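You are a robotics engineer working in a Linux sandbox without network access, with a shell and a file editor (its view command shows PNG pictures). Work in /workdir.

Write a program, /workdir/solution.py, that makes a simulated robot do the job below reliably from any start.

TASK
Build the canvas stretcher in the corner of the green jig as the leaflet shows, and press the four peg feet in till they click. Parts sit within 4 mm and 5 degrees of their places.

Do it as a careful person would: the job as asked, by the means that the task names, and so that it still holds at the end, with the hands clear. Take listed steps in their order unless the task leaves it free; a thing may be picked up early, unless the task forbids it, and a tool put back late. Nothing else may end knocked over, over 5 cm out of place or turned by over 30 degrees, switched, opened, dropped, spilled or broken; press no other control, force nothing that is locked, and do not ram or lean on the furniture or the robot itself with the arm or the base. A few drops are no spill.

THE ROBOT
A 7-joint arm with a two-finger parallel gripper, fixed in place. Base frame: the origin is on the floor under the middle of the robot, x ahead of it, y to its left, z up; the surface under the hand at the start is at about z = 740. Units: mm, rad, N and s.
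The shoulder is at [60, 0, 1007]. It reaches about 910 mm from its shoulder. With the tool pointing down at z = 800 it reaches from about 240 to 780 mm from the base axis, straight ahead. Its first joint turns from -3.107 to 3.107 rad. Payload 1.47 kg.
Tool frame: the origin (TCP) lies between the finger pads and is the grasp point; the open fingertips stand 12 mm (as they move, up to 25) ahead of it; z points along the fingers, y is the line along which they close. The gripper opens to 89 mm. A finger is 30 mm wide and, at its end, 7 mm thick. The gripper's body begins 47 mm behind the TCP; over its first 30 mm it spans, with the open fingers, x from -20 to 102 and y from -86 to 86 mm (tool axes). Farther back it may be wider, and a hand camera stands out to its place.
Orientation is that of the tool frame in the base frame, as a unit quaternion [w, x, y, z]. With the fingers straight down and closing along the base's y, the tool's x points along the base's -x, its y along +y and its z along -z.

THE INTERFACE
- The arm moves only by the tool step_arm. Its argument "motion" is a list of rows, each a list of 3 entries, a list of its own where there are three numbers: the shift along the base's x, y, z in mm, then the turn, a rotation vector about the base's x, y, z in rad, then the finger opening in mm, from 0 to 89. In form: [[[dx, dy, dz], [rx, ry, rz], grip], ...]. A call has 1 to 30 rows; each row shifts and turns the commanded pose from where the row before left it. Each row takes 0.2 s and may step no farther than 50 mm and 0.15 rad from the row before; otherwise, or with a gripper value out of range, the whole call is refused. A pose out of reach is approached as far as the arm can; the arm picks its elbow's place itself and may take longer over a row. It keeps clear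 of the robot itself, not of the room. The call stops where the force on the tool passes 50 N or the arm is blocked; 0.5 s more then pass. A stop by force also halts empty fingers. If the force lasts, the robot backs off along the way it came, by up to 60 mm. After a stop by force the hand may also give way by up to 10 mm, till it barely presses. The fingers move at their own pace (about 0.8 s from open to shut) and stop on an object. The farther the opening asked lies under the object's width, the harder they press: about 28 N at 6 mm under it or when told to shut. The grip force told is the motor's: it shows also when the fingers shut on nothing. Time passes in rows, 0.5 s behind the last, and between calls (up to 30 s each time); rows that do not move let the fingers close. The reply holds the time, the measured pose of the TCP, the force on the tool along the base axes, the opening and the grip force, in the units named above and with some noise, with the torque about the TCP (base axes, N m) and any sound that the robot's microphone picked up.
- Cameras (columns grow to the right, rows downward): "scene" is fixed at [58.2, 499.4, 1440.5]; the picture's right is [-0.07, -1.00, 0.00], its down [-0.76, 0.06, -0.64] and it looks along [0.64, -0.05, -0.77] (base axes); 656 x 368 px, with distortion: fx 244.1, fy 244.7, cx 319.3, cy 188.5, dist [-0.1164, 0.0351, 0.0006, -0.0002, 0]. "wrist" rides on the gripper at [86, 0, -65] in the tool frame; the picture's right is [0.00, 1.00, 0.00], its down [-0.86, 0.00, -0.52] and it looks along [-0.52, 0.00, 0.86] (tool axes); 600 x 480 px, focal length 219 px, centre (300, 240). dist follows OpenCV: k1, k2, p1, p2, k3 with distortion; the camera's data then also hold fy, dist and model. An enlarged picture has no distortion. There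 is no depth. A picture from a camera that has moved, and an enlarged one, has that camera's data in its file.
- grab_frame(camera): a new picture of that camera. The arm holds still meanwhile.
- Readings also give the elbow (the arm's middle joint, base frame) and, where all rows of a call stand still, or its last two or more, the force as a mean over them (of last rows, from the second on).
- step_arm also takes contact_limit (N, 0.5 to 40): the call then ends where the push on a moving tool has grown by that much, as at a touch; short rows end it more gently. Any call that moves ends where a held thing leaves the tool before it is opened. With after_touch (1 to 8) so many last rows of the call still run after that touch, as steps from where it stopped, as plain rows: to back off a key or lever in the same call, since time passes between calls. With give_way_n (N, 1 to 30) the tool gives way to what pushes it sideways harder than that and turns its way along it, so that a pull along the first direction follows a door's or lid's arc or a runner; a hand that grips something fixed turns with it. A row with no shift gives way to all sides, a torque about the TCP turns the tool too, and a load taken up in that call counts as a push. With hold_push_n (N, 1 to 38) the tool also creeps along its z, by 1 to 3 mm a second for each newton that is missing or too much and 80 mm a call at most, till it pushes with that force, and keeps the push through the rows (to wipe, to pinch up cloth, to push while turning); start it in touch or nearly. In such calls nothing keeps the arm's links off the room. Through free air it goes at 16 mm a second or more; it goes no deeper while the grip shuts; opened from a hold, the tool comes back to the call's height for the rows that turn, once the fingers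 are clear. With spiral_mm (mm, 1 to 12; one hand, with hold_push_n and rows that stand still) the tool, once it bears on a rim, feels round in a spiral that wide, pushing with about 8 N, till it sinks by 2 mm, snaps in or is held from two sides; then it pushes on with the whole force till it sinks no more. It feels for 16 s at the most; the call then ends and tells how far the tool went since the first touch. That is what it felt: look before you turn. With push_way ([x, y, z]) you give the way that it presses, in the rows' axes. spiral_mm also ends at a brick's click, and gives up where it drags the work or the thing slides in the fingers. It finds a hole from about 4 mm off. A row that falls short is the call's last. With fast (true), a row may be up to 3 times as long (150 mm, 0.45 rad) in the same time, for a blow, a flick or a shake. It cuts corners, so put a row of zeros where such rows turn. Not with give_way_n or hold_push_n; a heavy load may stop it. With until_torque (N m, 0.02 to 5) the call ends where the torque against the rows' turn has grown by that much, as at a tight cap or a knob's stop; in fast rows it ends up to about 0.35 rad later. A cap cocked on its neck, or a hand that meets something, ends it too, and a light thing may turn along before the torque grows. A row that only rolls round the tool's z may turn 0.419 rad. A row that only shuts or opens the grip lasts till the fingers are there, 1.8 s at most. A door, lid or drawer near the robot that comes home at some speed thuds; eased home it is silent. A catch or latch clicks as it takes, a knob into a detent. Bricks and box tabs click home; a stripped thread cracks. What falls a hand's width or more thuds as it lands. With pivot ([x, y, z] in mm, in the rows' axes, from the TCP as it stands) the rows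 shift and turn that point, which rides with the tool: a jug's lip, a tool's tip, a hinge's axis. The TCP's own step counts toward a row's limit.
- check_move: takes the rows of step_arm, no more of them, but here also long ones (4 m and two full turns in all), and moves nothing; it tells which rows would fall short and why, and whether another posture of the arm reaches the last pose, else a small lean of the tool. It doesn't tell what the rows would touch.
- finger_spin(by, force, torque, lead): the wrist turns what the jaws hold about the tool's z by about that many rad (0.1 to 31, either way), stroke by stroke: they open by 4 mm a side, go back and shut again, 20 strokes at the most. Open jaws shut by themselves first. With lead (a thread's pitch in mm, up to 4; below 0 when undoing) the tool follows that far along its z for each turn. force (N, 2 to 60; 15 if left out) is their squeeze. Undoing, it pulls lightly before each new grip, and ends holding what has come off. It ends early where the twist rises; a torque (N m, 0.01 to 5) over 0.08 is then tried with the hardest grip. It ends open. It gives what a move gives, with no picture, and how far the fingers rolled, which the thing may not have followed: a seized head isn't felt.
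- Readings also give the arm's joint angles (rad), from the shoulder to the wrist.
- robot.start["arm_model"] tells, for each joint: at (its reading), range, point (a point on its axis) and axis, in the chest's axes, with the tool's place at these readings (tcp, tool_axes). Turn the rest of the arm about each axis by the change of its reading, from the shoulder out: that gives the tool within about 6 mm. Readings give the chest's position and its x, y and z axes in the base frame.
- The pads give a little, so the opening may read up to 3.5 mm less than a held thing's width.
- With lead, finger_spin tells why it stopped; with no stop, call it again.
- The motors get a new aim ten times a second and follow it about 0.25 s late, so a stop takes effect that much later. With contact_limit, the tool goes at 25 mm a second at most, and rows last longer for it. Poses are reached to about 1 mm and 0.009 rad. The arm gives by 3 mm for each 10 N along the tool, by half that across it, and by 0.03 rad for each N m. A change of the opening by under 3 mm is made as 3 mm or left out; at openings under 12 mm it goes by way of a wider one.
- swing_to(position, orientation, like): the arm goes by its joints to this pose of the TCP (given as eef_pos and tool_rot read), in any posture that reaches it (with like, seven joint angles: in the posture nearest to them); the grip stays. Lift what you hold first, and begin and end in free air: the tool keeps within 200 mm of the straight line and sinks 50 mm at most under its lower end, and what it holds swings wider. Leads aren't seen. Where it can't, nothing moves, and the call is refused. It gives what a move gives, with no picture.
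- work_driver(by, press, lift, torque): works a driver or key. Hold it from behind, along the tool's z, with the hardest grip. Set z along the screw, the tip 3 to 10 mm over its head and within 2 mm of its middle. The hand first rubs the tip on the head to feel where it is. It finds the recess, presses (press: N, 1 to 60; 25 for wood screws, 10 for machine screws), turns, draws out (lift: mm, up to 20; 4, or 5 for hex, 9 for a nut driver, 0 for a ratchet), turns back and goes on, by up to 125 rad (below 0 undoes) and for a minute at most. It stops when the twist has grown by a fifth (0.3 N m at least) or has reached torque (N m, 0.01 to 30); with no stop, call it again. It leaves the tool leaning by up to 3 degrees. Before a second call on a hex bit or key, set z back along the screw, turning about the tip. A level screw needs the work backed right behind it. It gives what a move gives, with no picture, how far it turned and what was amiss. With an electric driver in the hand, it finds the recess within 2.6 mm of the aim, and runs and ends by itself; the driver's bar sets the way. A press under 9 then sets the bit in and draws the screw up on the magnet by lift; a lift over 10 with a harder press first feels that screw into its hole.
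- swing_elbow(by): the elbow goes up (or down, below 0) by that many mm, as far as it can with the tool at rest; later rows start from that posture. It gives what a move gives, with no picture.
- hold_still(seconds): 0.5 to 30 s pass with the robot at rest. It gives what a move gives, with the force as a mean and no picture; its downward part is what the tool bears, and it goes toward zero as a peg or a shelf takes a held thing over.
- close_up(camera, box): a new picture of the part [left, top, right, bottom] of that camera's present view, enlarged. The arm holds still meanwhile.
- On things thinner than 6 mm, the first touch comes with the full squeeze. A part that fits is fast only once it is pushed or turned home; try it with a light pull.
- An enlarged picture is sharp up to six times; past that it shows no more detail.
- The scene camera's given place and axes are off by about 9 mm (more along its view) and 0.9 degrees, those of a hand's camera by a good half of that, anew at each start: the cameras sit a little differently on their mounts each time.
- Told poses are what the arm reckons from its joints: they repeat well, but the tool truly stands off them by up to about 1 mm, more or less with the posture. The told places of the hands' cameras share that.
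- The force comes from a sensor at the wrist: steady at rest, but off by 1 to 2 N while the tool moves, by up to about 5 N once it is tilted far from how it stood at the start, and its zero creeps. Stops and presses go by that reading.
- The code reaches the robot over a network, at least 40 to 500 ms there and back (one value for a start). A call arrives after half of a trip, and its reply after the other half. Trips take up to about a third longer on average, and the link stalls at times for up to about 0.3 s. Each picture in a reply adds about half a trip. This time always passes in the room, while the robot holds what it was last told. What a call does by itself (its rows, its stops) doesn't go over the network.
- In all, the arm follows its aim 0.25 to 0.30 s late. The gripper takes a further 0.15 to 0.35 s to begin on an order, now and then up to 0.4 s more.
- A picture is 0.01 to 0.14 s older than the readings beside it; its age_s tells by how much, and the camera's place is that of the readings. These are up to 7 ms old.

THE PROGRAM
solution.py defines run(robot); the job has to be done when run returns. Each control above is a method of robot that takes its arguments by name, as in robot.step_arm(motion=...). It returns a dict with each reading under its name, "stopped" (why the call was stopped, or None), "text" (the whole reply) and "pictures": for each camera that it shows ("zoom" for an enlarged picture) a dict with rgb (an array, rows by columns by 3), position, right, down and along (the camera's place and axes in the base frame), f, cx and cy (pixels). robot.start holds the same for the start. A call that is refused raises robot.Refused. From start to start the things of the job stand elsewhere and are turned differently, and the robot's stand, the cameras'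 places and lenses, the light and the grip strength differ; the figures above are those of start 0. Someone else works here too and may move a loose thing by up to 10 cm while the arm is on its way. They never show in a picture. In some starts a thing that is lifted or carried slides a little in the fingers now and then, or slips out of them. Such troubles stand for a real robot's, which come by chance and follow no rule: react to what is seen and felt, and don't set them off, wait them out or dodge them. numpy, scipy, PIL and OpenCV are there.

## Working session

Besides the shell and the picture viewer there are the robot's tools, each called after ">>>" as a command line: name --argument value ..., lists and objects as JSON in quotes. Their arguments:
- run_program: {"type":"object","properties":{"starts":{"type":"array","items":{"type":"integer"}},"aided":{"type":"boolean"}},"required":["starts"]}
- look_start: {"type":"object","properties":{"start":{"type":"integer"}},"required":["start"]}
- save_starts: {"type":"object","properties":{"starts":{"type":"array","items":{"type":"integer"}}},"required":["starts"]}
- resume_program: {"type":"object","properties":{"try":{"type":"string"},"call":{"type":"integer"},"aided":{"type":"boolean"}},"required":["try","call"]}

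Start 0 reads:
time: 0.0
eef_pos: [376.4, 108.5, 1048.4]
tool_rot: [0.0, 0.0, 1.0, 0.001]
wrist_force: [0.0, 0.0, 0.0]
wrist_torque: [0.0, 0.0, 0.0]
width: 88.7
grip_force: 0.0
joint angles: [1.159, -0.642, -0.616, 2.257, -0.356, 1.442, -2.45]
elbow: [31.0, -140.8, 1267.0]
chest position: [0.2, -0.0, 1006.9]
chest axes: [[1.0, 0.0, 0.0], [0.0, 1.0, 0.0], [0.0, 0.0, 1.0]]
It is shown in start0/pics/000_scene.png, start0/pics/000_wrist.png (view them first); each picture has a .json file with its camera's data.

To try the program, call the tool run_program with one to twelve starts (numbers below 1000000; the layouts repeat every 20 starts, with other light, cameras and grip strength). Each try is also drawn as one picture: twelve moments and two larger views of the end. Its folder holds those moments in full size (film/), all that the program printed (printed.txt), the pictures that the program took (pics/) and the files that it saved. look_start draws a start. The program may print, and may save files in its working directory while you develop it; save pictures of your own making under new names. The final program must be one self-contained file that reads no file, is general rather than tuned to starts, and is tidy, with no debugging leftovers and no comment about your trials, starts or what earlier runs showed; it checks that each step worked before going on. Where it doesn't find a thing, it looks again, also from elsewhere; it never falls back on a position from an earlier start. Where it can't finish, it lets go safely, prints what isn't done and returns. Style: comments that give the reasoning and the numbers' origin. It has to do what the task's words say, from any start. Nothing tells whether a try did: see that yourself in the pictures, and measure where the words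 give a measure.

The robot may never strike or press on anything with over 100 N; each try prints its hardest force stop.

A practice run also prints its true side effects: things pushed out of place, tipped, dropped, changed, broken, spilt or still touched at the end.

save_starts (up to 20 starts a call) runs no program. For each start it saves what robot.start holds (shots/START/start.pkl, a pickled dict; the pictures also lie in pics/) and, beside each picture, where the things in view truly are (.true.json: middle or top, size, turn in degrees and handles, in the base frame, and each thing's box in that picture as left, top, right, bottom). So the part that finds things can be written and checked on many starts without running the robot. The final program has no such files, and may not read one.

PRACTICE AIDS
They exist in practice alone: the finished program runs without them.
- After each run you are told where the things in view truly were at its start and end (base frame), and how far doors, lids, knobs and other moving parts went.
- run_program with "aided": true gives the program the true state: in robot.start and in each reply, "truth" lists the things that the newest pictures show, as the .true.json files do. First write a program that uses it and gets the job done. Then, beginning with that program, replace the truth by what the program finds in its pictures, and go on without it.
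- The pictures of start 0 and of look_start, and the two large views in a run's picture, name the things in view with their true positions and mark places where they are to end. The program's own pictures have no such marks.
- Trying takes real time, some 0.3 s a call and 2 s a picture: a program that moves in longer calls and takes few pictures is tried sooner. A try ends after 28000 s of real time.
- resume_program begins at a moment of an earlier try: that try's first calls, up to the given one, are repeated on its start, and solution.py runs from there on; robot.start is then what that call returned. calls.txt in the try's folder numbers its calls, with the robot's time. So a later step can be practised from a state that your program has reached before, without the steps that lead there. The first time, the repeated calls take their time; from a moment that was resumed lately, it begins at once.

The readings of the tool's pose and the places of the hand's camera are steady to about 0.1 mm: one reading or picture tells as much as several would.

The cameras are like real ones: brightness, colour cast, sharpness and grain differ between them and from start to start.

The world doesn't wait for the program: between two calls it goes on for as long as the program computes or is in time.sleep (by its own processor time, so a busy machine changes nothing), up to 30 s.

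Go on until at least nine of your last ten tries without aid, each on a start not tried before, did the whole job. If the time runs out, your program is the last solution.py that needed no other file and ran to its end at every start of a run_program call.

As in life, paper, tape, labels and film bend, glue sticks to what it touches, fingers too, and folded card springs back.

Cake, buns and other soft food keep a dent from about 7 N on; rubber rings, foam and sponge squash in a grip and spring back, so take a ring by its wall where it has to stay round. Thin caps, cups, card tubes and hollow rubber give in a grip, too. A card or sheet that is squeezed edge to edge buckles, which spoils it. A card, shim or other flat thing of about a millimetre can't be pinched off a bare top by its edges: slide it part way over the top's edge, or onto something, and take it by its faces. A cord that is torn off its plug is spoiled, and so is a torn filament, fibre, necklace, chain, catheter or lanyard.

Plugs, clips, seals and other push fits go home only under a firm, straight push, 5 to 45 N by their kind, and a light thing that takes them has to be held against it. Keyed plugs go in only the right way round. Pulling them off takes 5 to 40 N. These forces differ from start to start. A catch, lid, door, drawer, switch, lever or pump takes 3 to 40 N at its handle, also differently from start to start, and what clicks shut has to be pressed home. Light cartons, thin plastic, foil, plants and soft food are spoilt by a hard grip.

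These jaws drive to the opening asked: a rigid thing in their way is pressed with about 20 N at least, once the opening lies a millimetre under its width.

```bash
cd /workdir; ls -laR . | head -50; cat start0/pics/*.json; nproc; free -g; python3 -V
```

```text
.:
total 16
drwxr-xr-x  4 agent agent 4096 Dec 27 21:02 .
drwxr-xr-x 22 root  root  4096 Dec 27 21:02 ..
drwxr-xr-x  2 agent agent 4096 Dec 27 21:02 pics
drwxr-xr-x  3 agent agent 4096 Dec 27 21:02 start0

./pics:
total 8
drwxr-xr-x 2 agent agent 4096 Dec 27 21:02 .
drwxr-xr-x 4 agent agent 4096 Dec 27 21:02 ..

./start0:
total 12
drwxr-xr-x 3 agent agent 4096 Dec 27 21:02 .
drwxr-xr-x 4 agent agent 4096 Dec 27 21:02 ..
drwxr-xr-x 2 agent agent 4096 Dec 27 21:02 pics

./start0/pics:
total 676
drwxr-xr-x 2 agent agent   4096 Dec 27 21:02 .
drwxr-xr-x 3 agent agent   4096 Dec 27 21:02 ..
-rw-r--r-- 1 agent agent    275 Jan  1  1970 000_scene.json
-rw-r--r-- 1 agent agent 324252 Jan  1  1970 000_scene.png
-rw-r--r-- 1 agent agent    188 Jan  1  1970 000_wrist.json
-rw-r--r-- 1 agent agent 347105 Jan  1  1970 000_wrist.png
{"position": [58.2, 499.4, 1440.5], "right": [-0.0734, -0.9973, 0.0], "down": [-0.7642, 0.0562, -0.6426], "along": [0.6408, -0.0471, -0.7662], "f": 244.1, "cx": 319.3, "cy": 188.5, "fy": 244.7, "dist": [-0.1164, 0.0351, 0.0006, -0.0002, 0], "model": "radial", "age_s": 0.102}{"position": [289.2, 108.8, 1113.0], "right": [0.001, 1.0, 0.0025], "down": [0.856, -0.0023, 0.517], "along": [0.517, 0.0015, -0.856], "f": 218.9, "cx": 300.0, "cy": 240.0, "age_s": 0.102}2
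               total        used        free      shared  buff/cache   available
Mem:               3           0           3           0           0           3
Swap:              0           0           0
Python 3.13.15
```

View /workdir/start0/pics/000_scene.png

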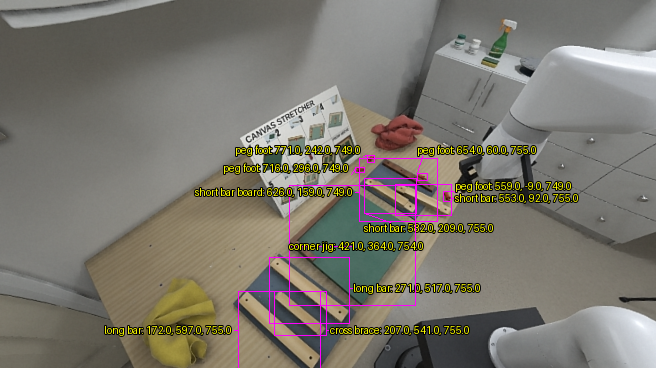

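View /workdir/start0/pics/000_wrist.png

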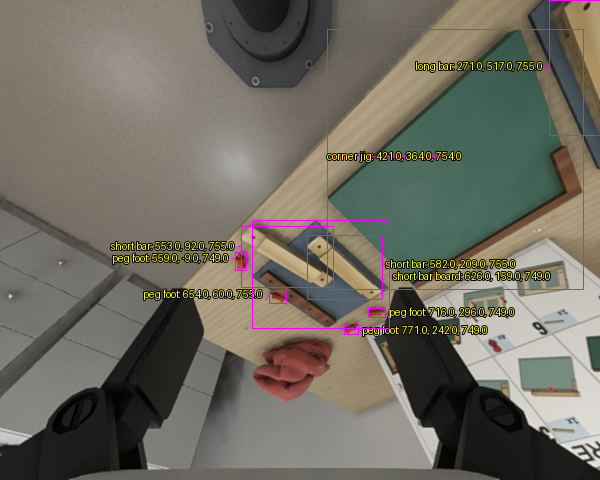

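>>> save_starts --starts '[0,1,2,3,4,5,6,7,8,9,10,11,12,13,14,15,16,17,18,19]'

```text
shots/0: start.pkl, pics/000_scene.true.json, pics/000_wrist.true.json
shots/1: start.pkl, pics/000_scene.true.json, pics/000_wrist.true.json
shots/2: start.pkl, pics/000_scene.true.json, pics/000_wrist.true.json
shots/3: start.pkl, pics/000_scene.true.json, pics/000_wrist.true.json
shots/4: start.pkl, pics/000_scene.true.json, pics/000_wrist.true.json
shots/5: start.pkl, pics/000_scene.true.json, pics/000_wrist.true.json
shots/6: start.pkl, pics/000_scene.true.json, pics/000_wrist.true.json
shots/7: start.pkl, pics/000_scene.true.json, pics/000_wrist.true.json
shots/8: start.pkl, pics/000_scene.true.json, pics/000_wrist.true.json
shots/9: start.pkl, pics/000_scene.true.json, pics/000_wrist.true.json
shots/10: start.pkl, pics/000_scene.true.json, pics/000_wrist.true.json
shots/11: start.pkl, pics/000_scene.true.json, pics/000_wrist.true.json
shots/12: start.pkl, pics/000_scene.true.json, pics/000_wrist.true.json
shots/13: start.pkl, pics/000_scene.true.json, pics/000_wrist.true.json
shots/14: start.pkl, pics/000_scene.true.json, pics/000_wrist.true.json
shots/15: start.pkl, pics/000_scene.true.json, pics/000_wrist.true.json
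shots/16: start.pkl, pics/000_scene.true.json, pics/000_wrist.true.json
shots/17: start.pkl, pics/000_scene.true.json, pics/000_wrist.true.json
shots/18: start.pkl, pics/000_scene.true.json, pics/000_wrist.true.json
shots/19: start.pkl, pics/000_scene.true.json, pics/000_wrist.true.json
```

>>> look_start --start 1

```text
time: 0.0
eef_pos: [370.6, 127.4, 995.8]
tool_rot: [0.0, 0.0, 1.0, 0.0]
wrist_force: [0.0, 0.0, 0.0]
wrist_torque: [0.0, 0.0, 0.0]
width: 88.8
grip_force: 0.0
joint angles: [1.183, -0.623, -0.649, 2.395, -0.375, 1.286, -2.402]
elbow: [37.9, -139.1, 1268.9]
chest position: [0.0, -0.1, 1007.0]
chest axes: [[1.0, 0.0, 0.0], [0.0, 1.0, 0.0], [0.0, 0.0, 1.0]]
pictures: runs/002_start1/pics/000_scene.png, runs/002_start1/pics/000_wrist.png
```

```bash
cd /workdir; ls shots/0 shots/0/pics; cat shots/0/pics/000_scene.true.json; echo; cat shots/0/pics/000_wrist.true.json; python3 -c "
import pickle
d=pickle.load(open('shots/0/start.pkl','rb'))
for k,v in d.items():
    if k=='pictures':
        for c,p in v.items(): print(c,{a:(b if a!='rgb' else b.shape) for a,b in p.items()})
    else: print(k,repr(v))
"; pip list 2>/dev/null
```

```text
shots/0:
pics
start.pkl

shots/0/pics:
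000_scene.json
000_scene.png
000_scene.true.json
000_wrist.json
000_wrist.png
000_wrist.true.json
{"time_s": 0.0, "things": [{"name": "long bar", "centre": [172.0, 597.0, 755.0], "size": [254.0, 34.0, 18.0], "yaw": -131.0, "tilt": 0, "foot_top_z": [746.0, 764.0], "box": [238, 291, 320, 369]}, {"name": "long bar", "centre": [271.0, 517.0, 755.0], "size": [254.0, 34.0, 18.0], "yaw": -131.0, "tilt": 0, "foot_top_z": [746.0, 764.0], "box": [269, 257, 349, 323]}, {"name": "cross brace", "centre": [207.0, 541.0, 755.0], "size": [157.0, 24.0, 18.0], "yaw": -131.0, "tilt": 0, "foot_top_z": [746.0, 764.0], "box": [274, 291, 326, 335]}, {"name": "short bar", "centre": [582.0, 209.0, 755.0], "size": [203.0, 34.0, 18.0], "yaw": -135.0, "tilt": 0, "foot_top_z": [746.0, 764.0], "box": [364, 178, 416, 213]}, {"name": "short bar", "centre": [553.0, 92.0, 755.0], "size": [203.0, 34.0, 18.0], "yaw": -128.0, "tilt": 0, "foot_top_z": [746.0, 764.0], "box": [395, 184, 451, 215]}, {"name": "peg foot", "centre": [559.0, -9.0, 749.0], "size": [19.0, 19.0, 38.0], "yaw": 0.0, "tilt": 91, "foot_top_z": [739.0, 759.0], "box": [443, 191, 451, 201]}, {"name": "peg foot", "centre": [654.0, 60.0, 755.0], "size": [19.0, 19.0, 38.0], "yaw": 54.0, "tilt": 91, "foot_top_z": [745.0, 765.0], "box": [417, 173, 427, 180]}, {"name": "peg foot", "centre": [716.0, 296.0, 749.0], "size": [19.0, 19.0, 38.0], "yaw": -76.0, "tilt": 91, "foot_top_z": [739.0, 759.0], "box": [355, 167, 364, 172]}, {"name": "peg foot", "centre": [771.0, 242.0, 749.0], "size": [19.0, 19.0, 38.0], "yaw": -43.0, "tilt": 91, "foot_top_z": [739.0, 759.0], "box": [367, 155, 374, 162]}, {"name": "corner jig", "centre": [421.0, 364.0, 754.0], "size": [300.0, 280.0, 28.0], "yaw": -45.0, "tilt": 0, "foot_top_z": [740.0, 768.0], "box": [289, 185, 415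, 305]}, {"name": "short bar board", "centre": [626.0, 159.0, 749.0], "size": [190.0, 240.0, 19.0], "yaw": -45.0, "tilt": 0, "foot_top_z": [740.0, 759.0], "box": [359, 158, 437, 221]}]}
{"time_s": 0.0, "things": [{"name": "long bar", "centre": [172.0, 597.0, 755.0], "size": [254.0, 34.0, 18.0], "yaw": -131.0, "tilt": 0, "foot_top_z": [746.0, 764.0]}, {"name": "long bar", "centre": [271.0, 517.0, 755.0], "size": [254.0, 34.0, 18.0], "yaw": -131.0, "tilt": 0, "foot_top_z": [746.0, 764.0], "box": [549, 0, 600, 135]}, {"name": "cross brace", "centre": [207.0, 541.0, 755.0], "size": [157.0, 24.0, 18.0], "yaw": -131.0, "tilt": 0, "foot_top_z": [746.0, 764.0]}, {"name": "short bar", "centre": [582.0, 209.0, 755.0], "size": [203.0, 34.0, 18.0], "yaw": -135.0, "tilt": 0, "foot_top_z": [746.0, 764.0], "box": [307, 235, 382, 299]}, {"name": "short bar", "centre": [553.0, 92.0, 755.0], "size": [203.0, 34.0, 18.0], "yaw": -128.0, "tilt": 0, "foot_top_z": [746.0, 764.0], "box": [241, 226, 333, 287]}, {"name": "peg foot", "centre": [559.0, -9.0, 749.0], "size": [19.0, 19.0, 38.0], "yaw": 0.0, "tilt": 91, "foot_top_z": [739.0, 759.0], "box": [235, 252, 246, 270]}, {"name": "peg foot", "centre": [654.0, 60.0, 755.0], "size": [19.0, 19.0, 38.0], "yaw": 54.0, "tilt": 91, "foot_top_z": [745.0, 765.0], "box": [269, 291, 286, 303]}, {"name": "peg foot", "centre": [716.0, 296.0, 749.0], "size": [19.0, 19.0, 38.0], "yaw": -76.0, "tilt": 91, "foot_top_z": [739.0, 759.0], "box": [368, 308, 385, 317]}, {"name": "peg foot", "centre": [771.0, 242.0, 749.0], "size": [19.0, 19.0, 38.0], "yaw": -43.0, "tilt": 91, "foot_top_z": [739.0, 759.0], "box": [344, 323, 358, 334]}, {"name": "corner jig", "centre": [421.0, 364.0, 754.0], "size": [300.0, 280.0, 28.0], "yaw": -45.0, "tilt": 0, "foot_top_z": [740.0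, 768.0], "box": [327, 29, 583, 289]}, {"name": "short bar board", "centre": [626.0, 159.0, 749.0], "size": [190.0, 240.0, 19.0], "yaw": -45.0, "tilt": 0, "foot_top_z": [740.0, 759.0], "box": [252, 220, 389, 328]}]}stopped None
text 'time: 0.0\neef_pos: [376.4, 108.5, 1048.4]\ntool_rot: [0.0, 0.0, 1.0, 0.001]\nwrist_force: [0.0, 0.0, 0.0]\nwrist_torque: [0.0, 0.0, 0.0]\nwidth: 88.7\ngrip_force: 0.0\njoint angles: [1.159, -0.642, -0.616, 2.257, -0.356, 1.442, -2.45]\nelbow: [31.0, -140.8, 1267.0]\nchest position: [0.2, -0.0, 1006.9]\nchest axes: [[1.0, 0.0, 0.0], [0.0, 1.0, 0.0], [0.0, 0.0, 1.0]]'
time 0.0
eef_pos [376.4, 108.5, 1048.4]
tool_rot [0.0, 0.0, 1.0, 0.001]
wrist_force [0.0, 0.0, 0.0]
wrist_torque [0.0, 0.0, 0.0]
width 88.7
grip_force 0.0
joint angles [1.159, -0.642, -0.616, 2.257, -0.356, 1.442, -2.45]
elbow [31.0, -140.8, 1267.0]
chest position [0.2, -0.0, 1006.9]
chest axes [[1.0, 0.0, 0.0], [0.0, 1.0, 0.0], [0.0, 0.0, 1.0]]
scene {'position': array([  58.2,  499.4, 1440.5]), 'right': array([-0.0734, -0.9973,  0.    ]), 'down': array([-0.7642,  0.0562, -0.6426]), 'along': array([ 0.6408, -0.0471, -0.7662]), 'f': 244.1, 'cx': 319.3, 'cy': 188.5, 'fy': 244.7, 'dist': array([-0.1164,  0.0351,  0.0006, -0.0002,  0.    ]), 'model': 'radial', 'age_s': 0.102, 'rgb': (368, 656, 3)}
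wrist {'position': array([ 289.2,  108.8, 1113. ]), 'right': array([0.001 , 1.    , 0.0025]), 'down': array([ 0.856 , -0.0023,  0.517 ]), 'along': array([ 0.517 ,  0.0015, -0.856 ]), 'f': 218.9, 'cx': 300.0, 'cy': 240.0, 'age_s': 0.102, 'rgb': (480, 600, 3)}
arm_model {'at': [1.15907, -0.64176, -0.61697, 2.25619, -0.3557, 1.44094, -2.45079], 'range': [[-3.05433, 3.05433], [-2.02458, 2.05949], [-3.05433, 3.05433], [-0.05236, 3.15905], [-3.05433, 3.05433], [-1.65806, 3.10669], [-3.05433, 3.05433]], 'point': [[60.0, 0.0, 0.0], [60.0, 0.0, 0.0], [-10.2, -160.8, 234.7], [31.4, -141.5, 260.3], [317.7, 59.9, 288.2], [317.7, 59.9, 288.2], [376.2, 108.5, 191.2]], 'axis': [[0.0, 0.0, 1.0], [-0.9164, 0.4002, 0.0], [-0.2396, -0.5486, 0.801], [-0.5621, 0.7511, 0.3463], [0.7645, 0.6316, -0.1289], [-0.6368, 0.771, 0.0011], [-0.0003, 0.0012, -1.0]], 'slides': [False, False, False, False, False, False, False], 'tcp': [376.2, 108.6, 41.4], 'tool_axes': [[-1.0, 0.0005, 0.0003], [0.0005, 1.0, 0.0012], [-0.0003, 0.0012, -1.0]]}
```

```bash
cd /workdir; mkdir -p tmp; python3 -c "
import cv2,numpy as np
for a in range(2):
  ims=[cv2.imread(f'shots/{i}/pics/000_scene.png') for i in range(a*10,a*10+10)]
  for i,im in enumerate(ims): cv2.putText(im,str(a*10+i),(10,30),0,1,(0,0,255),2)
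  ims+= [np.zeros_like(ims[0])]*2
  cv2.imwrite(f'tmp/scenes{a}.png',np.vstack([np.hstack(ims[r*3:r*3+3]) for r in range(4)]))
  ims=[cv2.imread(f'shots/{i}/pics/000_wrist.png') for i in range(a*10,a*10+10)]
  for i,im in enumerate(ims): cv2.putText(im,str(a*10+i),(10,30),0,1,(0,0,255),2)
  ims+= [np.zeros_like(ims[0])]*2
  cv2.imwrite(f'tmp/wrists{a}.png',np.vstack([np.hstack(ims[r*4:r*4+4]) for r in range(3)]))
"
```

```text
(no output)
```

View /workdir/tmp/scenes0.png

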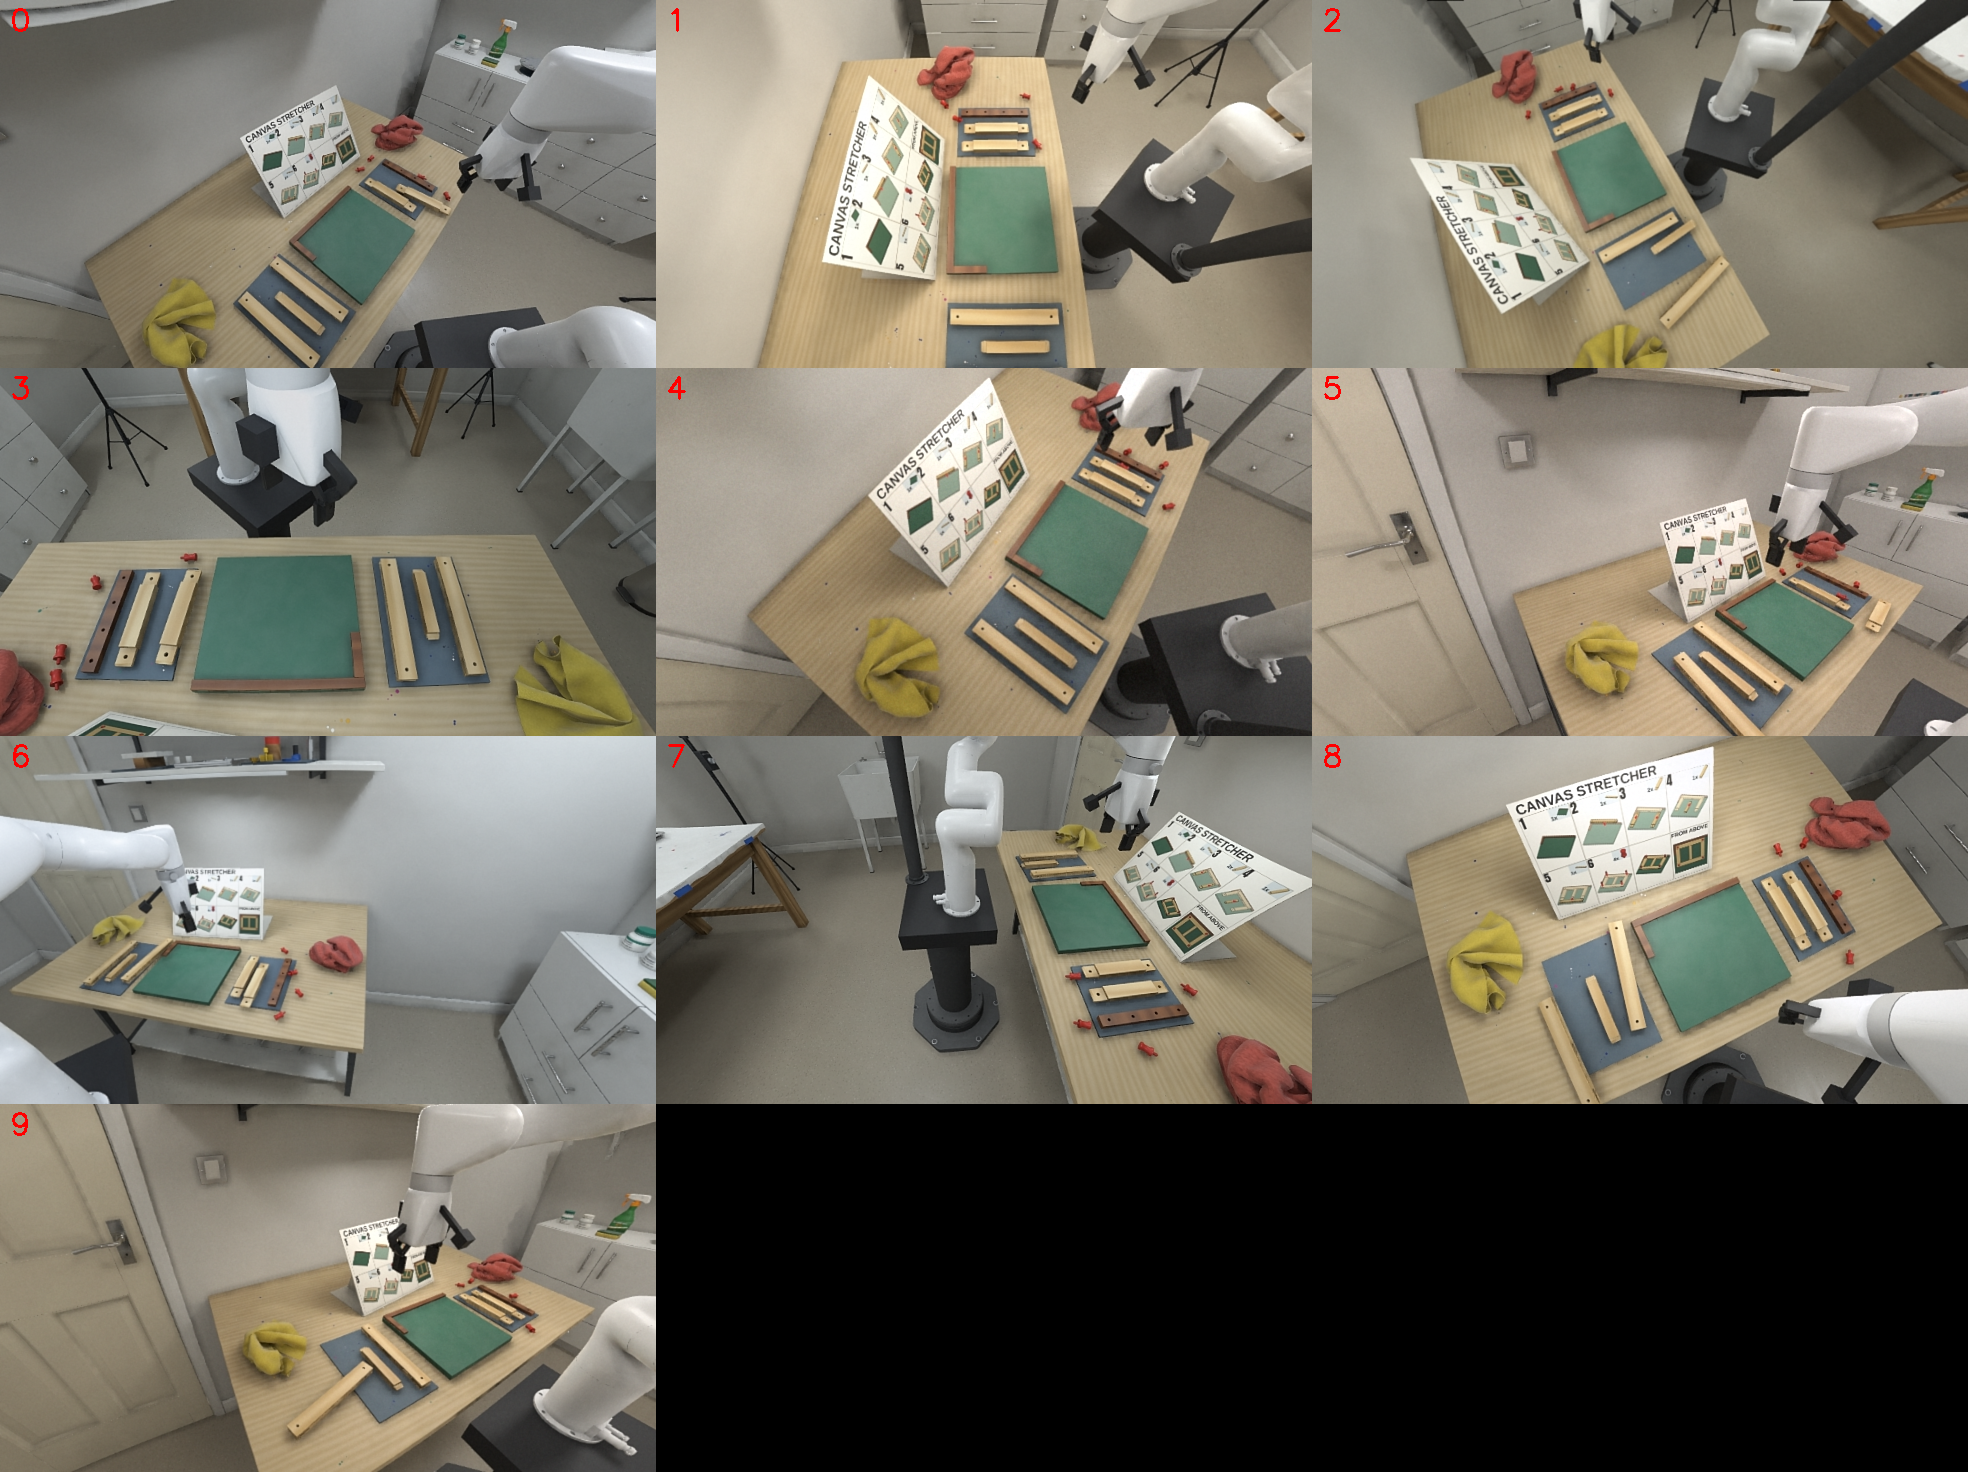

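View /workdir/tmp/scenes1.png

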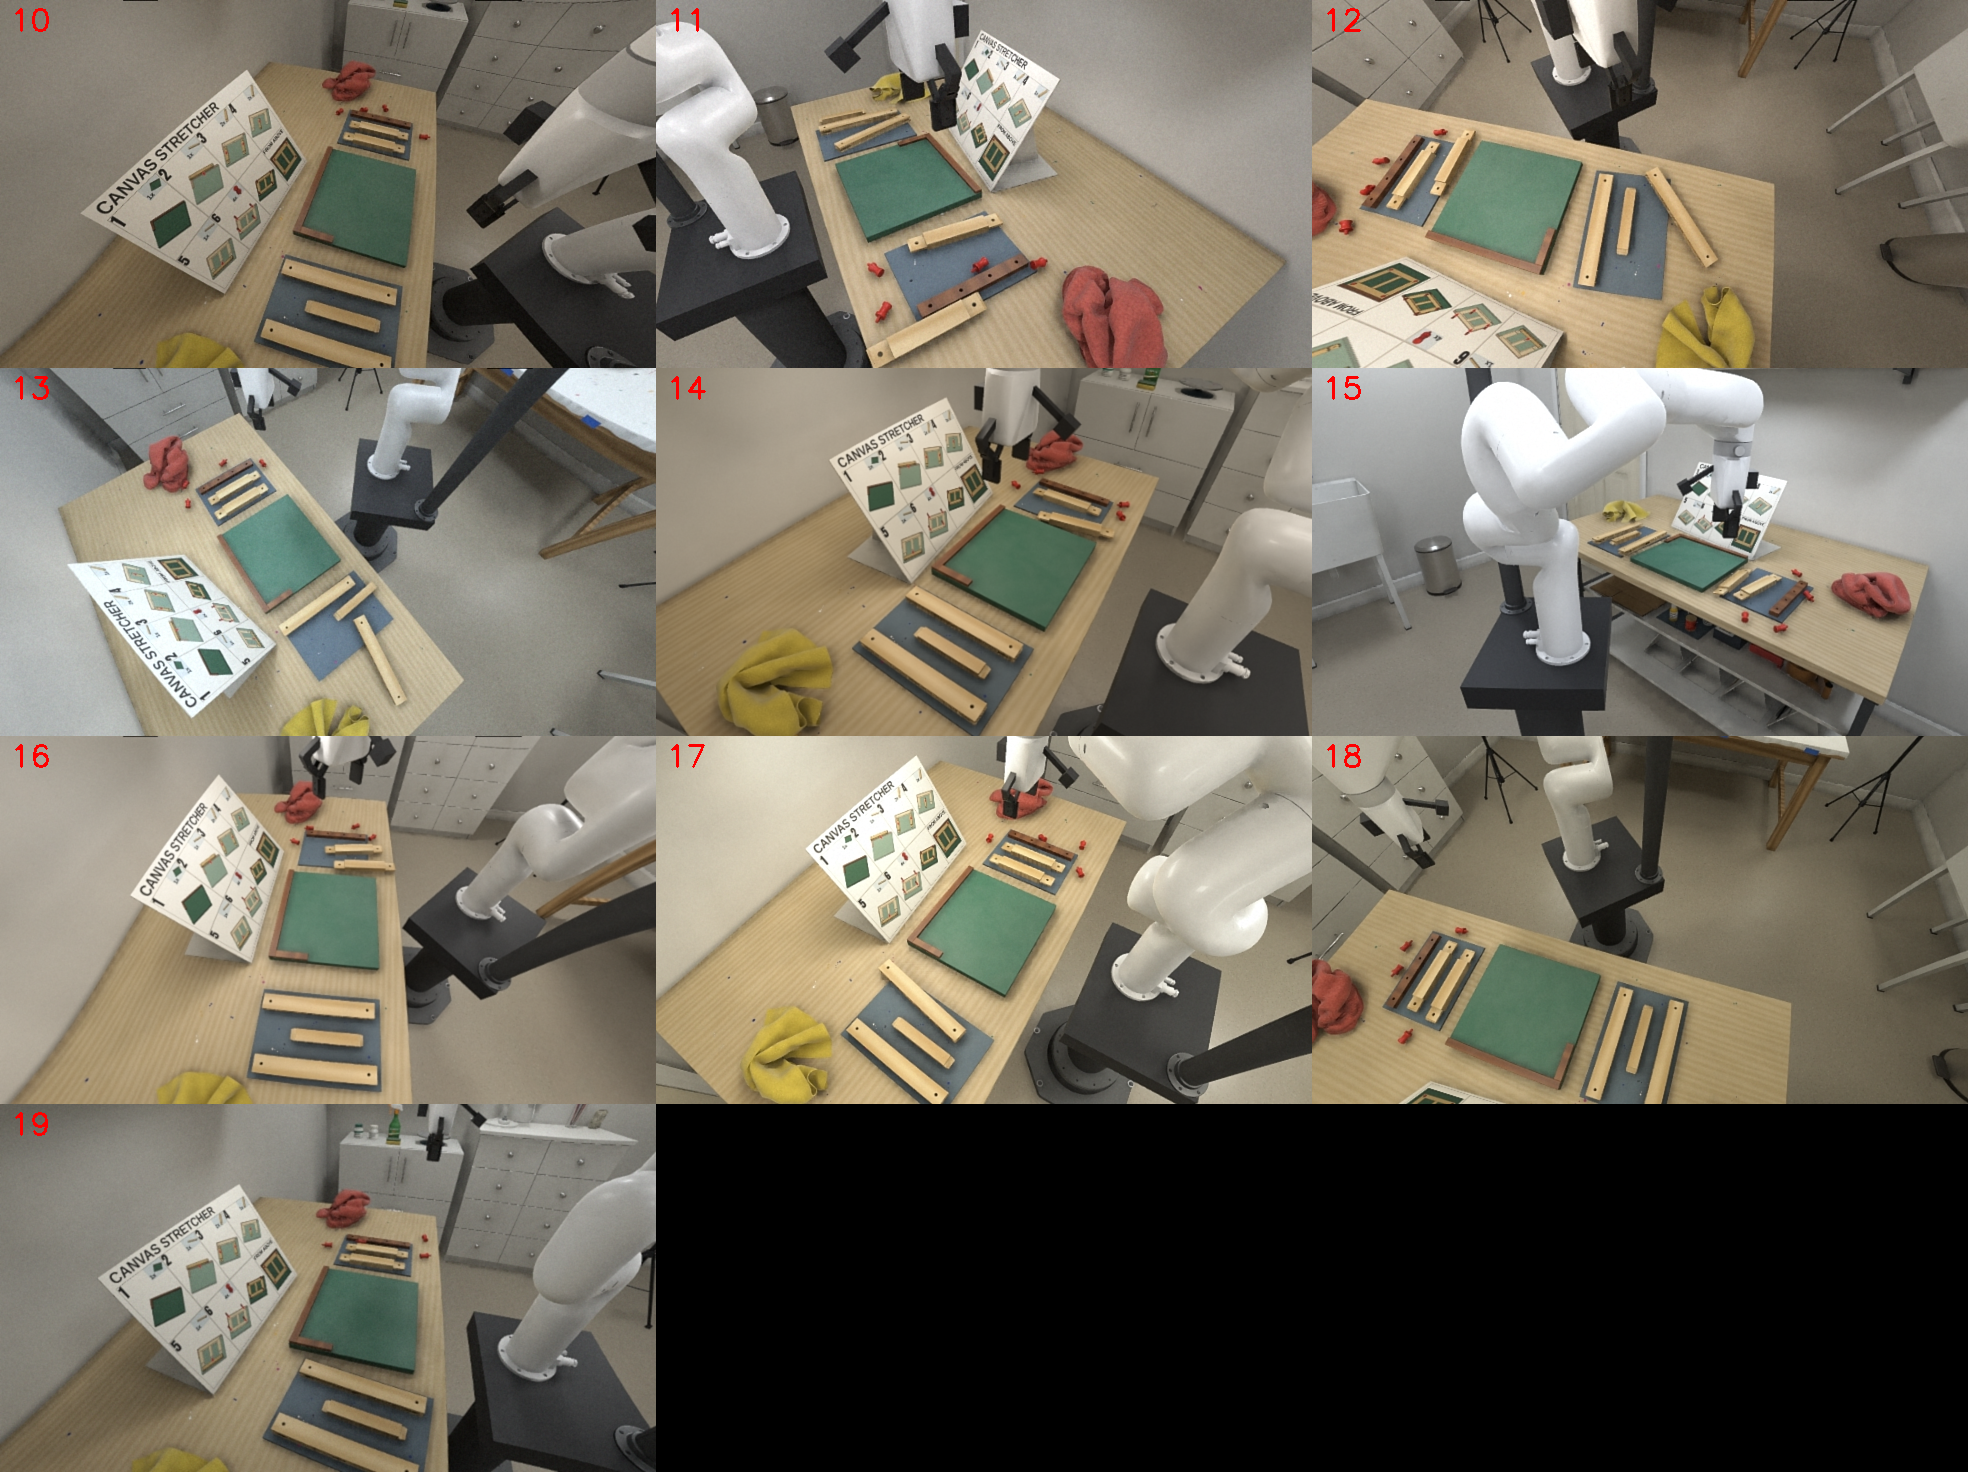

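```bash
cd /workdir; python3 -c "
import json,pickle,numpy as np
for i in range(20):
    d=pickle.load(open(f'shots/{i}/start.pkl','rb'))
    th={}
    for c in ['scene','wrist']:
        for t in json.load(open(f'shots/{i}/pics/000_{c}.true.json'))['things']:
            th[(t['name'],tuple(t['centre']))]=t
    j=[t for t in th.values() if t['name']=='corner jig'][0]
    a=np.radians(j['yaw']);R=np.array([[np.cos(a),-np.sin(a)],[np.sin(a),np.cos(a)]])
    print('==',i,d['eef_pos'],d['tool_rot'],'jig',j['centre'],j['size'],j['yaw'],d['chest position'], d['pictures']['wrist']['f'],d['pictures']['scene']['position'])
    for t in th.values():
        if t is j: continue
        p=R.T@(np.array(t['centre'][:2])-j['centre'][:2])
        print('   ',t['name'],t['centre'],'rel',p.round(),(t['yaw']-j['yaw']),'tilt',t['tilt'],t['size'],t['foot_top_z'], {k:v for k,v in t.items() if k not in ('name','centre','size','yaw','tilt','foot_top_z','box')} or '')
"
```

```text
== 0 [376.4, 108.5, 1048.4] [0.0, 0.0, 1.0, 0.001] jig [421.0, 364.0, 754.0] [300.0, 280.0, 28.0] -45.0 [0.2, -0.0, 1006.9] 218.9 [  58.2  499.4 1440.5]
    long bar [172.0, 597.0, 755.0] rel [-341.  -11.] -86.0 tilt 0 [254.0, 34.0, 18.0] [746.0, 764.0] 
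    long bar [271.0, 517.0, 755.0] rel [-214.    2.] -86.0 tilt 0 [254.0, 34.0, 18.0] [746.0, 764.0] 
    cross brace [207.0, 541.0, 755.0] rel [-276.  -26.] -86.0 tilt 0 [157.0, 24.0, 18.0] [746.0, 764.0] 
    short bar [582.0, 209.0, 755.0] rel [223.   4.] -90.0 tilt 0 [203.0, 34.0, 18.0] [746.0, 764.0] 
    short bar [553.0, 92.0, 755.0] rel [286. -99.] -83.0 tilt 0 [203.0, 34.0, 18.0] [746.0, 764.0] 
    peg foot [559.0, -9.0, 749.0] rel [ 361. -166.] 45.0 tilt 91 [19.0, 19.0, 38.0] [739.0, 759.0] 
    peg foot [654.0, 60.0, 755.0] rel [380. -50.] 99.0 tilt 91 [19.0, 19.0, 38.0] [745.0, 765.0] 
    peg foot [716.0, 296.0, 749.0] rel [257. 161.] -31.0 tilt 91 [19.0, 19.0, 38.0] [739.0, 759.0] 
    peg foot [771.0, 242.0, 749.0] rel [334. 161.] 2.0 tilt 91 [19.0, 19.0, 38.0] [739.0, 759.0] 
    short bar board [626.0, 159.0, 749.0] rel [290.  -0.] 0.0 tilt 0 [190.0, 240.0, 19.0] [740.0, 759.0] 
== 1 [370.6, 127.4, 995.8] [0.0, 0.0, 1.0, 0.0] jig [350.0, 435.0, 754.0] [300.0, 280.0, 28.0] -45.0 [0.0, -0.1, 1007.0] 218.9 [ 223.7  646.2 1438.6]
    long bar [82.0, 702.0, 755.0] rel [-378.   -1.] -91.0 tilt 0 [254.0, 34.0, 18.0] [746.0, 764.0] 
    long bar [173.0, 613.0, 755.0] rel [-251.    1.] -91.0 tilt 0 [254.0, 34.0, 18.0] [746.0, 764.0] 
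    cross brace [112.0, 642.0, 755.0] rel [-315.  -22.] -91.0 tilt 0 [157.0, 24.0, 18.0] [746.0, 764.0] 
    short bar [511.0, 279.0, 755.0] rel [224.   4.] -90.0 tilt 0 [203.0, 34.0, 18.0] [746.0, 764.0] 
    short bar [553.0, 228.0, 755.0] rel [290.  -3.] -90.0 tilt 0 [203.0, 34.0, 18.0] [746.0, 764.0] 
    peg foot [422.0, 180.0, 751.0] rel [ 231. -129.] -106.0 tilt 75 [19.0, 19.0, 38.0] [736.0, 766.0] 
    peg foot [580.0, 50.0, 749.0] rel [ 435. -110.] -109.0 tilt 91 [19.0, 19.0, 38.0] [739.0, 759.0] 
    peg foot [745.0, 272.0, 749.0] rel [395. 164.] 37.0 tilt 91 [19.0, 19.0, 38.0] [739.0, 759.0] 
    peg foot [668.0, 286.0, 754.0] rel [330. 120.] 124.0 tilt 108 [19.0, 19.0, 38.0] [735.0, 772.0] 
    short bar board [555.0, 230.0, 749.0] rel [290.  -0.] 0.0 tilt 0 [190.0, 240.0, 19.0] [740.0, 759.0] 
== 2 [478.1, 132.4, 993.3] [0.0, 0.0, 1.0, -0.001] jig [385.0, 400.0, 754.0] [300.0, 280.0, 28.0] -45.0 [0.1, -0.2, 1007.1] 218.9 [ 221.4  646.  1438.2]
    long bar [21.0, 659.0, 749.0] rel [-441.  -74.] -74.0 tilt 0 [254.0, 34.0, 18.0] [740.0, 758.0] 
    long bar [222.0, 564.0, 755.0] rel [-231.    1.] -87.0 tilt 0 [254.0, 34.0, 18.0] [746.0, 764.0] 
    cross brace [123.0, 529.0, 755.0] rel [-276.  -94.] -83.0 tilt 0 [157.0, 24.0, 18.0] [746.0, 764.0] 
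    short bar [547.0, 244.0, 755.0] rel [225.   4.] -90.0 tilt 0 [203.0, 34.0, 18.0] [746.0, 764.0] 
    short bar [588.0, 192.0, 755.0] rel [291.  -4.] -90.0 tilt 0 [203.0, 34.0, 18.0] [746.0, 764.0] 
    peg foot [640.0, 106.0, 754.0] rel [388. -28.] -17.0 tilt 108 [19.0, 19.0, 38.0] [739.0, 769.0] 
    peg foot [490.0, 85.0, 749.0] rel [ 297. -148.] -10.0 tilt 91 [19.0, 19.0, 38.0] [739.0, 759.0] 
    peg foot [751.0, 275.0, 749.0] rel [347. 170.] -23.0 tilt 91 [19.0, 19.0, 38.0] [739.0, 759.0] 
    peg foot [695.0, 129.0, 749.0] rel [411.  28.] 12.0 tilt 91 [19.0, 19.0, 38.0] [737.0, 762.0] 
    short bar board [590.0, 194.0, 749.0] rel [291.  -1.] 0.0 tilt 0 [190.0, 240.0, 19.0] [740.0, 759.0] Traceback (most recent call last):
  File "<string>", line 15, in <module>
    print('   ',t['name'],t['centre'],'rel',p.round(),(t['yaw']-j['yaw']),'tilt',t['tilt'],t['size'],t['foot_top_z'], {k:v for k,v in t.items() if k not in ('name','centre','size','yaw','tilt','foot_top_z','box')} or '')
                                                       ~^^^^^^^
KeyError: 'yaw'
```

```bash
cd /workdir; python3 -c "
import json,pickle,numpy as np
for i in range(2,20):
    d=pickle.load(open(f'shots/{i}/start.pkl','rb'))
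    th={}
    for c in ['scene','wrist']:
        for t in json.load(open(f'shots/{i}/pics/000_{c}.true.json'))['things']:
            th[(t['name'],tuple(t.get('centre',[])))]=t
    j=[t for t in th.values() if t['name']=='corner jig'][0]
    a=np.radians(j['yaw']);R=np.array([[np.cos(a),-np.sin(a)],[np.sin(a),np.cos(a)]])
    print('==',i,d['eef_pos'],'jig',j['centre'],j['yaw'])
    s=''
    for t in th.values():
        if t is j: continue
        if 'yaw' not in t:
            if i==2: print(t)
            continue
        p=R.T@(np.array(t['centre'][:2])-j['centre'][:2])
        s+=' %s(%d,%d,%d y%d t%d)'%(''.join(w[0] for w in t['name'].split()),p[0],p[1],t['centre'][2],t['yaw']-j['yaw'],t['tilt'])
    print(s)
"
```

```text
== 2 [478.1, 132.4, 993.3] jig [385.0, 400.0, 754.0] -45.0
{'name': 'red painting t-shirt', 'centre': [873.0, 126.0, 775.0], 'corners': [[849.0, 28.0, 799.0], [940.0, 55.0, 771.0], [948.0, 225.0, 745.0], [813.0, 228.0, 743.0]], 'top_z': 843.0, 'own_corners': [[848.0, 66.0, 741.0], [851.0, 135.0, 741.0], [956.0, 193.0, 741.0], [918.0, 115.0, 741.0]], 'lies_open': 0.17, 'neck': [900.0, 121.0, 817.0], 'box': [245, 322, 345, 400]}
 lb(-440,-74,749 y-74 t0) lb(-231,0,755 y-87 t0) cb(-276,-94,755 y-83 t0) sb(224,4,755 y-90 t0) sb(290,-3,755 y-90 t0) pf(388,-27,754 y-17 t108) pf(296,-148,749 y-10 t91) pf(347,170,749 y-23 t91) pf(410,27,749 y12 t91) sbb(290,0,749 y0 t0)
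== 3 [208.6, 426.3, 1018.0] jig [279.0, 435.0, 754.0] -45.0
 lb(-355,0,755 y-91 t0) lb(-227,1,755 y-91 t0) cb(-292,-21,755 y-91 t0) sb(205,-7,755 y85 t0) sb(289,-2,755 y-90 t0) pf(427,-86,749 y123 t91) pf(223,-148,749 y184 t91) pf(415,123,749 y209 t91) pf(432,77,749 y198 t91) lbb(-291,-1,743 y-1 t0) sl(102,299,873 y-8 t0) sbb(289,0,749 y0 t0)
== 4 [429.7, 316.0, 1063.5] jig [385.0, 329.0, 754.0] -45.0
 lb(-337,-25,755 y-94 t0) lb(-210,-30,755 y-94 t0) cb(-275,-50,755 y-94 t0) sb(224,4,755 y-90 t0) sb(289,-2,755 y-90 t0) pf(413,-101,749 y-20 t91) pf(270,-168,749 y137 t91) pf(392,17,754 y-30 t107) pf(321,7,755 y184 t91) sl(-85,316,873 y2 t0) sbb(289,0,749 y0 t0)
== 5 [455.0, 101.1, 1020.8] jig [455.0, -40.0, 754.0] -90.0
 lb(-356,-48,755 y268 t0) lb(-229,4,755 y-86 t0) cb(-291,-23,755 y-86 t0) sb(224,3,755 y-90 t0) sb(287,-166,749 y186 t0) pf(414,-58,749 y195 t91) pf(272,-61,755 y89 t91) pf(254,153,749 y232 t91) pf(359,138,749 y3 t91) lbb(-292,-3,743 y4 t0) sl(-35,264,873 y2 t0)
== 6 [458.1, 274.2, 1003.8] jig [421.0, 364.0, 754.0] -45.0
 lb(-347,-16,755 y-91 t0) lb(-200,22,755 y-96 t0) cb(-284,-38,755 y-91 t0) sb(223,4,755 y-90 t0) sb(272,-29,755 y-90 t0) pf(426,-40,749 y-43 t91) pf(391,-139,749 y-45 t91) pf(321,164,749 y-32 t91) pf(386,41,754 y20 t108) sbb(289,0,749 y0 t0) sl(-6,306,873 y4 t0)
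== 7 [451.9, -101.5, 1020.0] jig [455.0, -90.0, 754.0] -90.0
 lb(-363,-7,755 y-86 t0) lb(-236,6,755 y-86 t0) cb(-296,-66,755 y94 t0) sb(224,3,755 y-90 t0) sb(290,-3,755 y-90 t0) pf(353,-151,749 y73 t91) pf(229,-128,751 y258 t75) pf(301,162,749 y34 t91) pf(427,-28,749 y139 t91) sl(8,303,873 y0 t0) sbb(290,0,749 y0 t0) lbb(-299,-2,743 y4 t0)
== 8 [297.1, 225.5, 1000.0] jig [421.0, 364.0, 754.0] -45.0
 lb(-397,-76,753 y93 t15) lb(-209,31,755 y79 t0) cb(-289,-19,755 y-90 t0) sb(223,4,755 y-90 t0) sb(289,-2,755 y-90 t0) pf(393,-11,751 y-64 t75) pf(325,-166,749 y-123 t91) pf(391,154,749 y32 t91) pf(309,164,749 y77 t91) sbb(289,0,749 y0 t0) lbb(-289,0,743 y0 t0)
== 9 [394.9, 241.3, 1043.5] jig [405.0, 10.0, 754.0] -90.0
 lb(-441,-37,753 y196 t2) lb(-226,4,755 y-90 t0) cb(-290,-19,755 y-90 t0) sb(224,3,755 y-90 t0) sb(290,-3,755 y-90 t0) pf(262,-147,749 y-29 t91) pf(425,-5,749 y157 t91) pf(292,160,749 y-39 t91) pf(374,160,749 y195 t91) lbb(-290,0,743 y0 t0)
== 10 [244.0, 354.0, 1026.1] jig [456.0, 400.0, 754.0] -45.0
 lb(-356,-7,755 y-88 t0) lb(-229,1,755 y-88 t0) cb(-291,-25,755 y-88 t0) sb(224,3,755 y-90 t0) sb(290,-3,755 y-90 t0) pf(321,-165,749 y102 t91) pf(429,-10,749 y22 t91) pf(385,70,754 y21 t108) pf(347,153,749 y-22 t91) lbb(-292,-4,743 y2 t0)
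== 11 [382.0, -261.3, 1074.6] jig [405.0, 10.0, 754.0] -90.0
 lb(-358,-16,755 y268 t0) lb(-265,6,755 y-74 t0) cb(-435,-55,749 y83 t0) sb(226,28,755 y262 t0) sb(389,-108,754 y90 t18) pf(225,-149,749 y-62 t91) pf(321,-166,749 y128 t91) pf(324,24,755 y185 t91) pf(376,131,751 y13 t75) sbb(290,0,749 y0 t0)
== 12 [116.8, 393.8, 1031.1] jig [385.0, 329.0, 754.0] -45.0
 lb(-412,-62,754 y133 t3) lb(-234,8,755 y-84 t0) cb(-295,-22,755 y-84 t0) sb(201,-64,755 y93 t0) sb(289,-2,755 y-90 t0) pf(426,-13,749 y205 t91) pf(302,-142,749 y20 t91) pf(371,168,749 y224 t91) pf(386,67,754 y-31 t108) lbb(-298,-2,743 y6 t0)
== 13 [452.3, 98.7, 995.1] jig [385.0, 400.0, 754.0] -45.0
 lb(-441,-47,753 y-11 t2) lb(-218,0,755 y90 t0) cb(-275,-96,755 y93 t0) sb(224,4,755 y-90 t0) sb(290,-3,755 y-90 t0) pf(427,-25,749 y107 t91) pf(324,-143,749 y-3 t91) pf(342,164,749 y155 t91) pf(421,144,749 y214 t91) sbb(290,0,749 y0 t0)
== 14 [460.9, 40.1, 1023.9] jig [455.0, -40.0, 754.0] -90.0
 lb(-354,0,755 y-90 t0) lb(-226,4,755 y-90 t0) cb(-290,-19,755 y-90 t0) sb(198,-65,755 y-80 t0) sb(290,-3,755 y-90 t0) pf(380,-146,749 y-49 t91) pf(316,-160,749 y39 t91) pf(297,170,749 y244 t91) pf(413,146,749 y224 t91) sl(0,276,873 y6 t0) lbb(-290,0,743 y0 t0)Traceback (most recent call last):
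  File "<string>", line 9, in <module>
    j=[t for t in th.values() if t['name']=='corner jig'][0]
      ~~~~~~~~~~~~~~~~~~~~~~~~~~~~~~~~~~~~~~~~~~~~~~~~~~~^^^
IndexError: list index out of range
```

```bash
cd /workdir; cat > solution.py <<'E'
import numpy as np, cv2
def run(robot):
    def z(box,name):
        r=robot.close_up(camera='scene',box=box)
        p=r['pictures']['zoom']
        print(name,{k:(v if k!='rgb' else v.shape) for k,v in p.items()})
    z([180,0,420,190],'a')
    for b in [[195,60,275,140],[250,40,330,120],[290,25,370,105],[330,20,410,100],[220,120,300,190],[265,110,345,180],[305,95,385,165],[340,80,420,150]]:
        z(b,'b')
    z([450,100,560,230],'c')
    z([210,170,370,368],'c')
E
```

```text
(no output)
```

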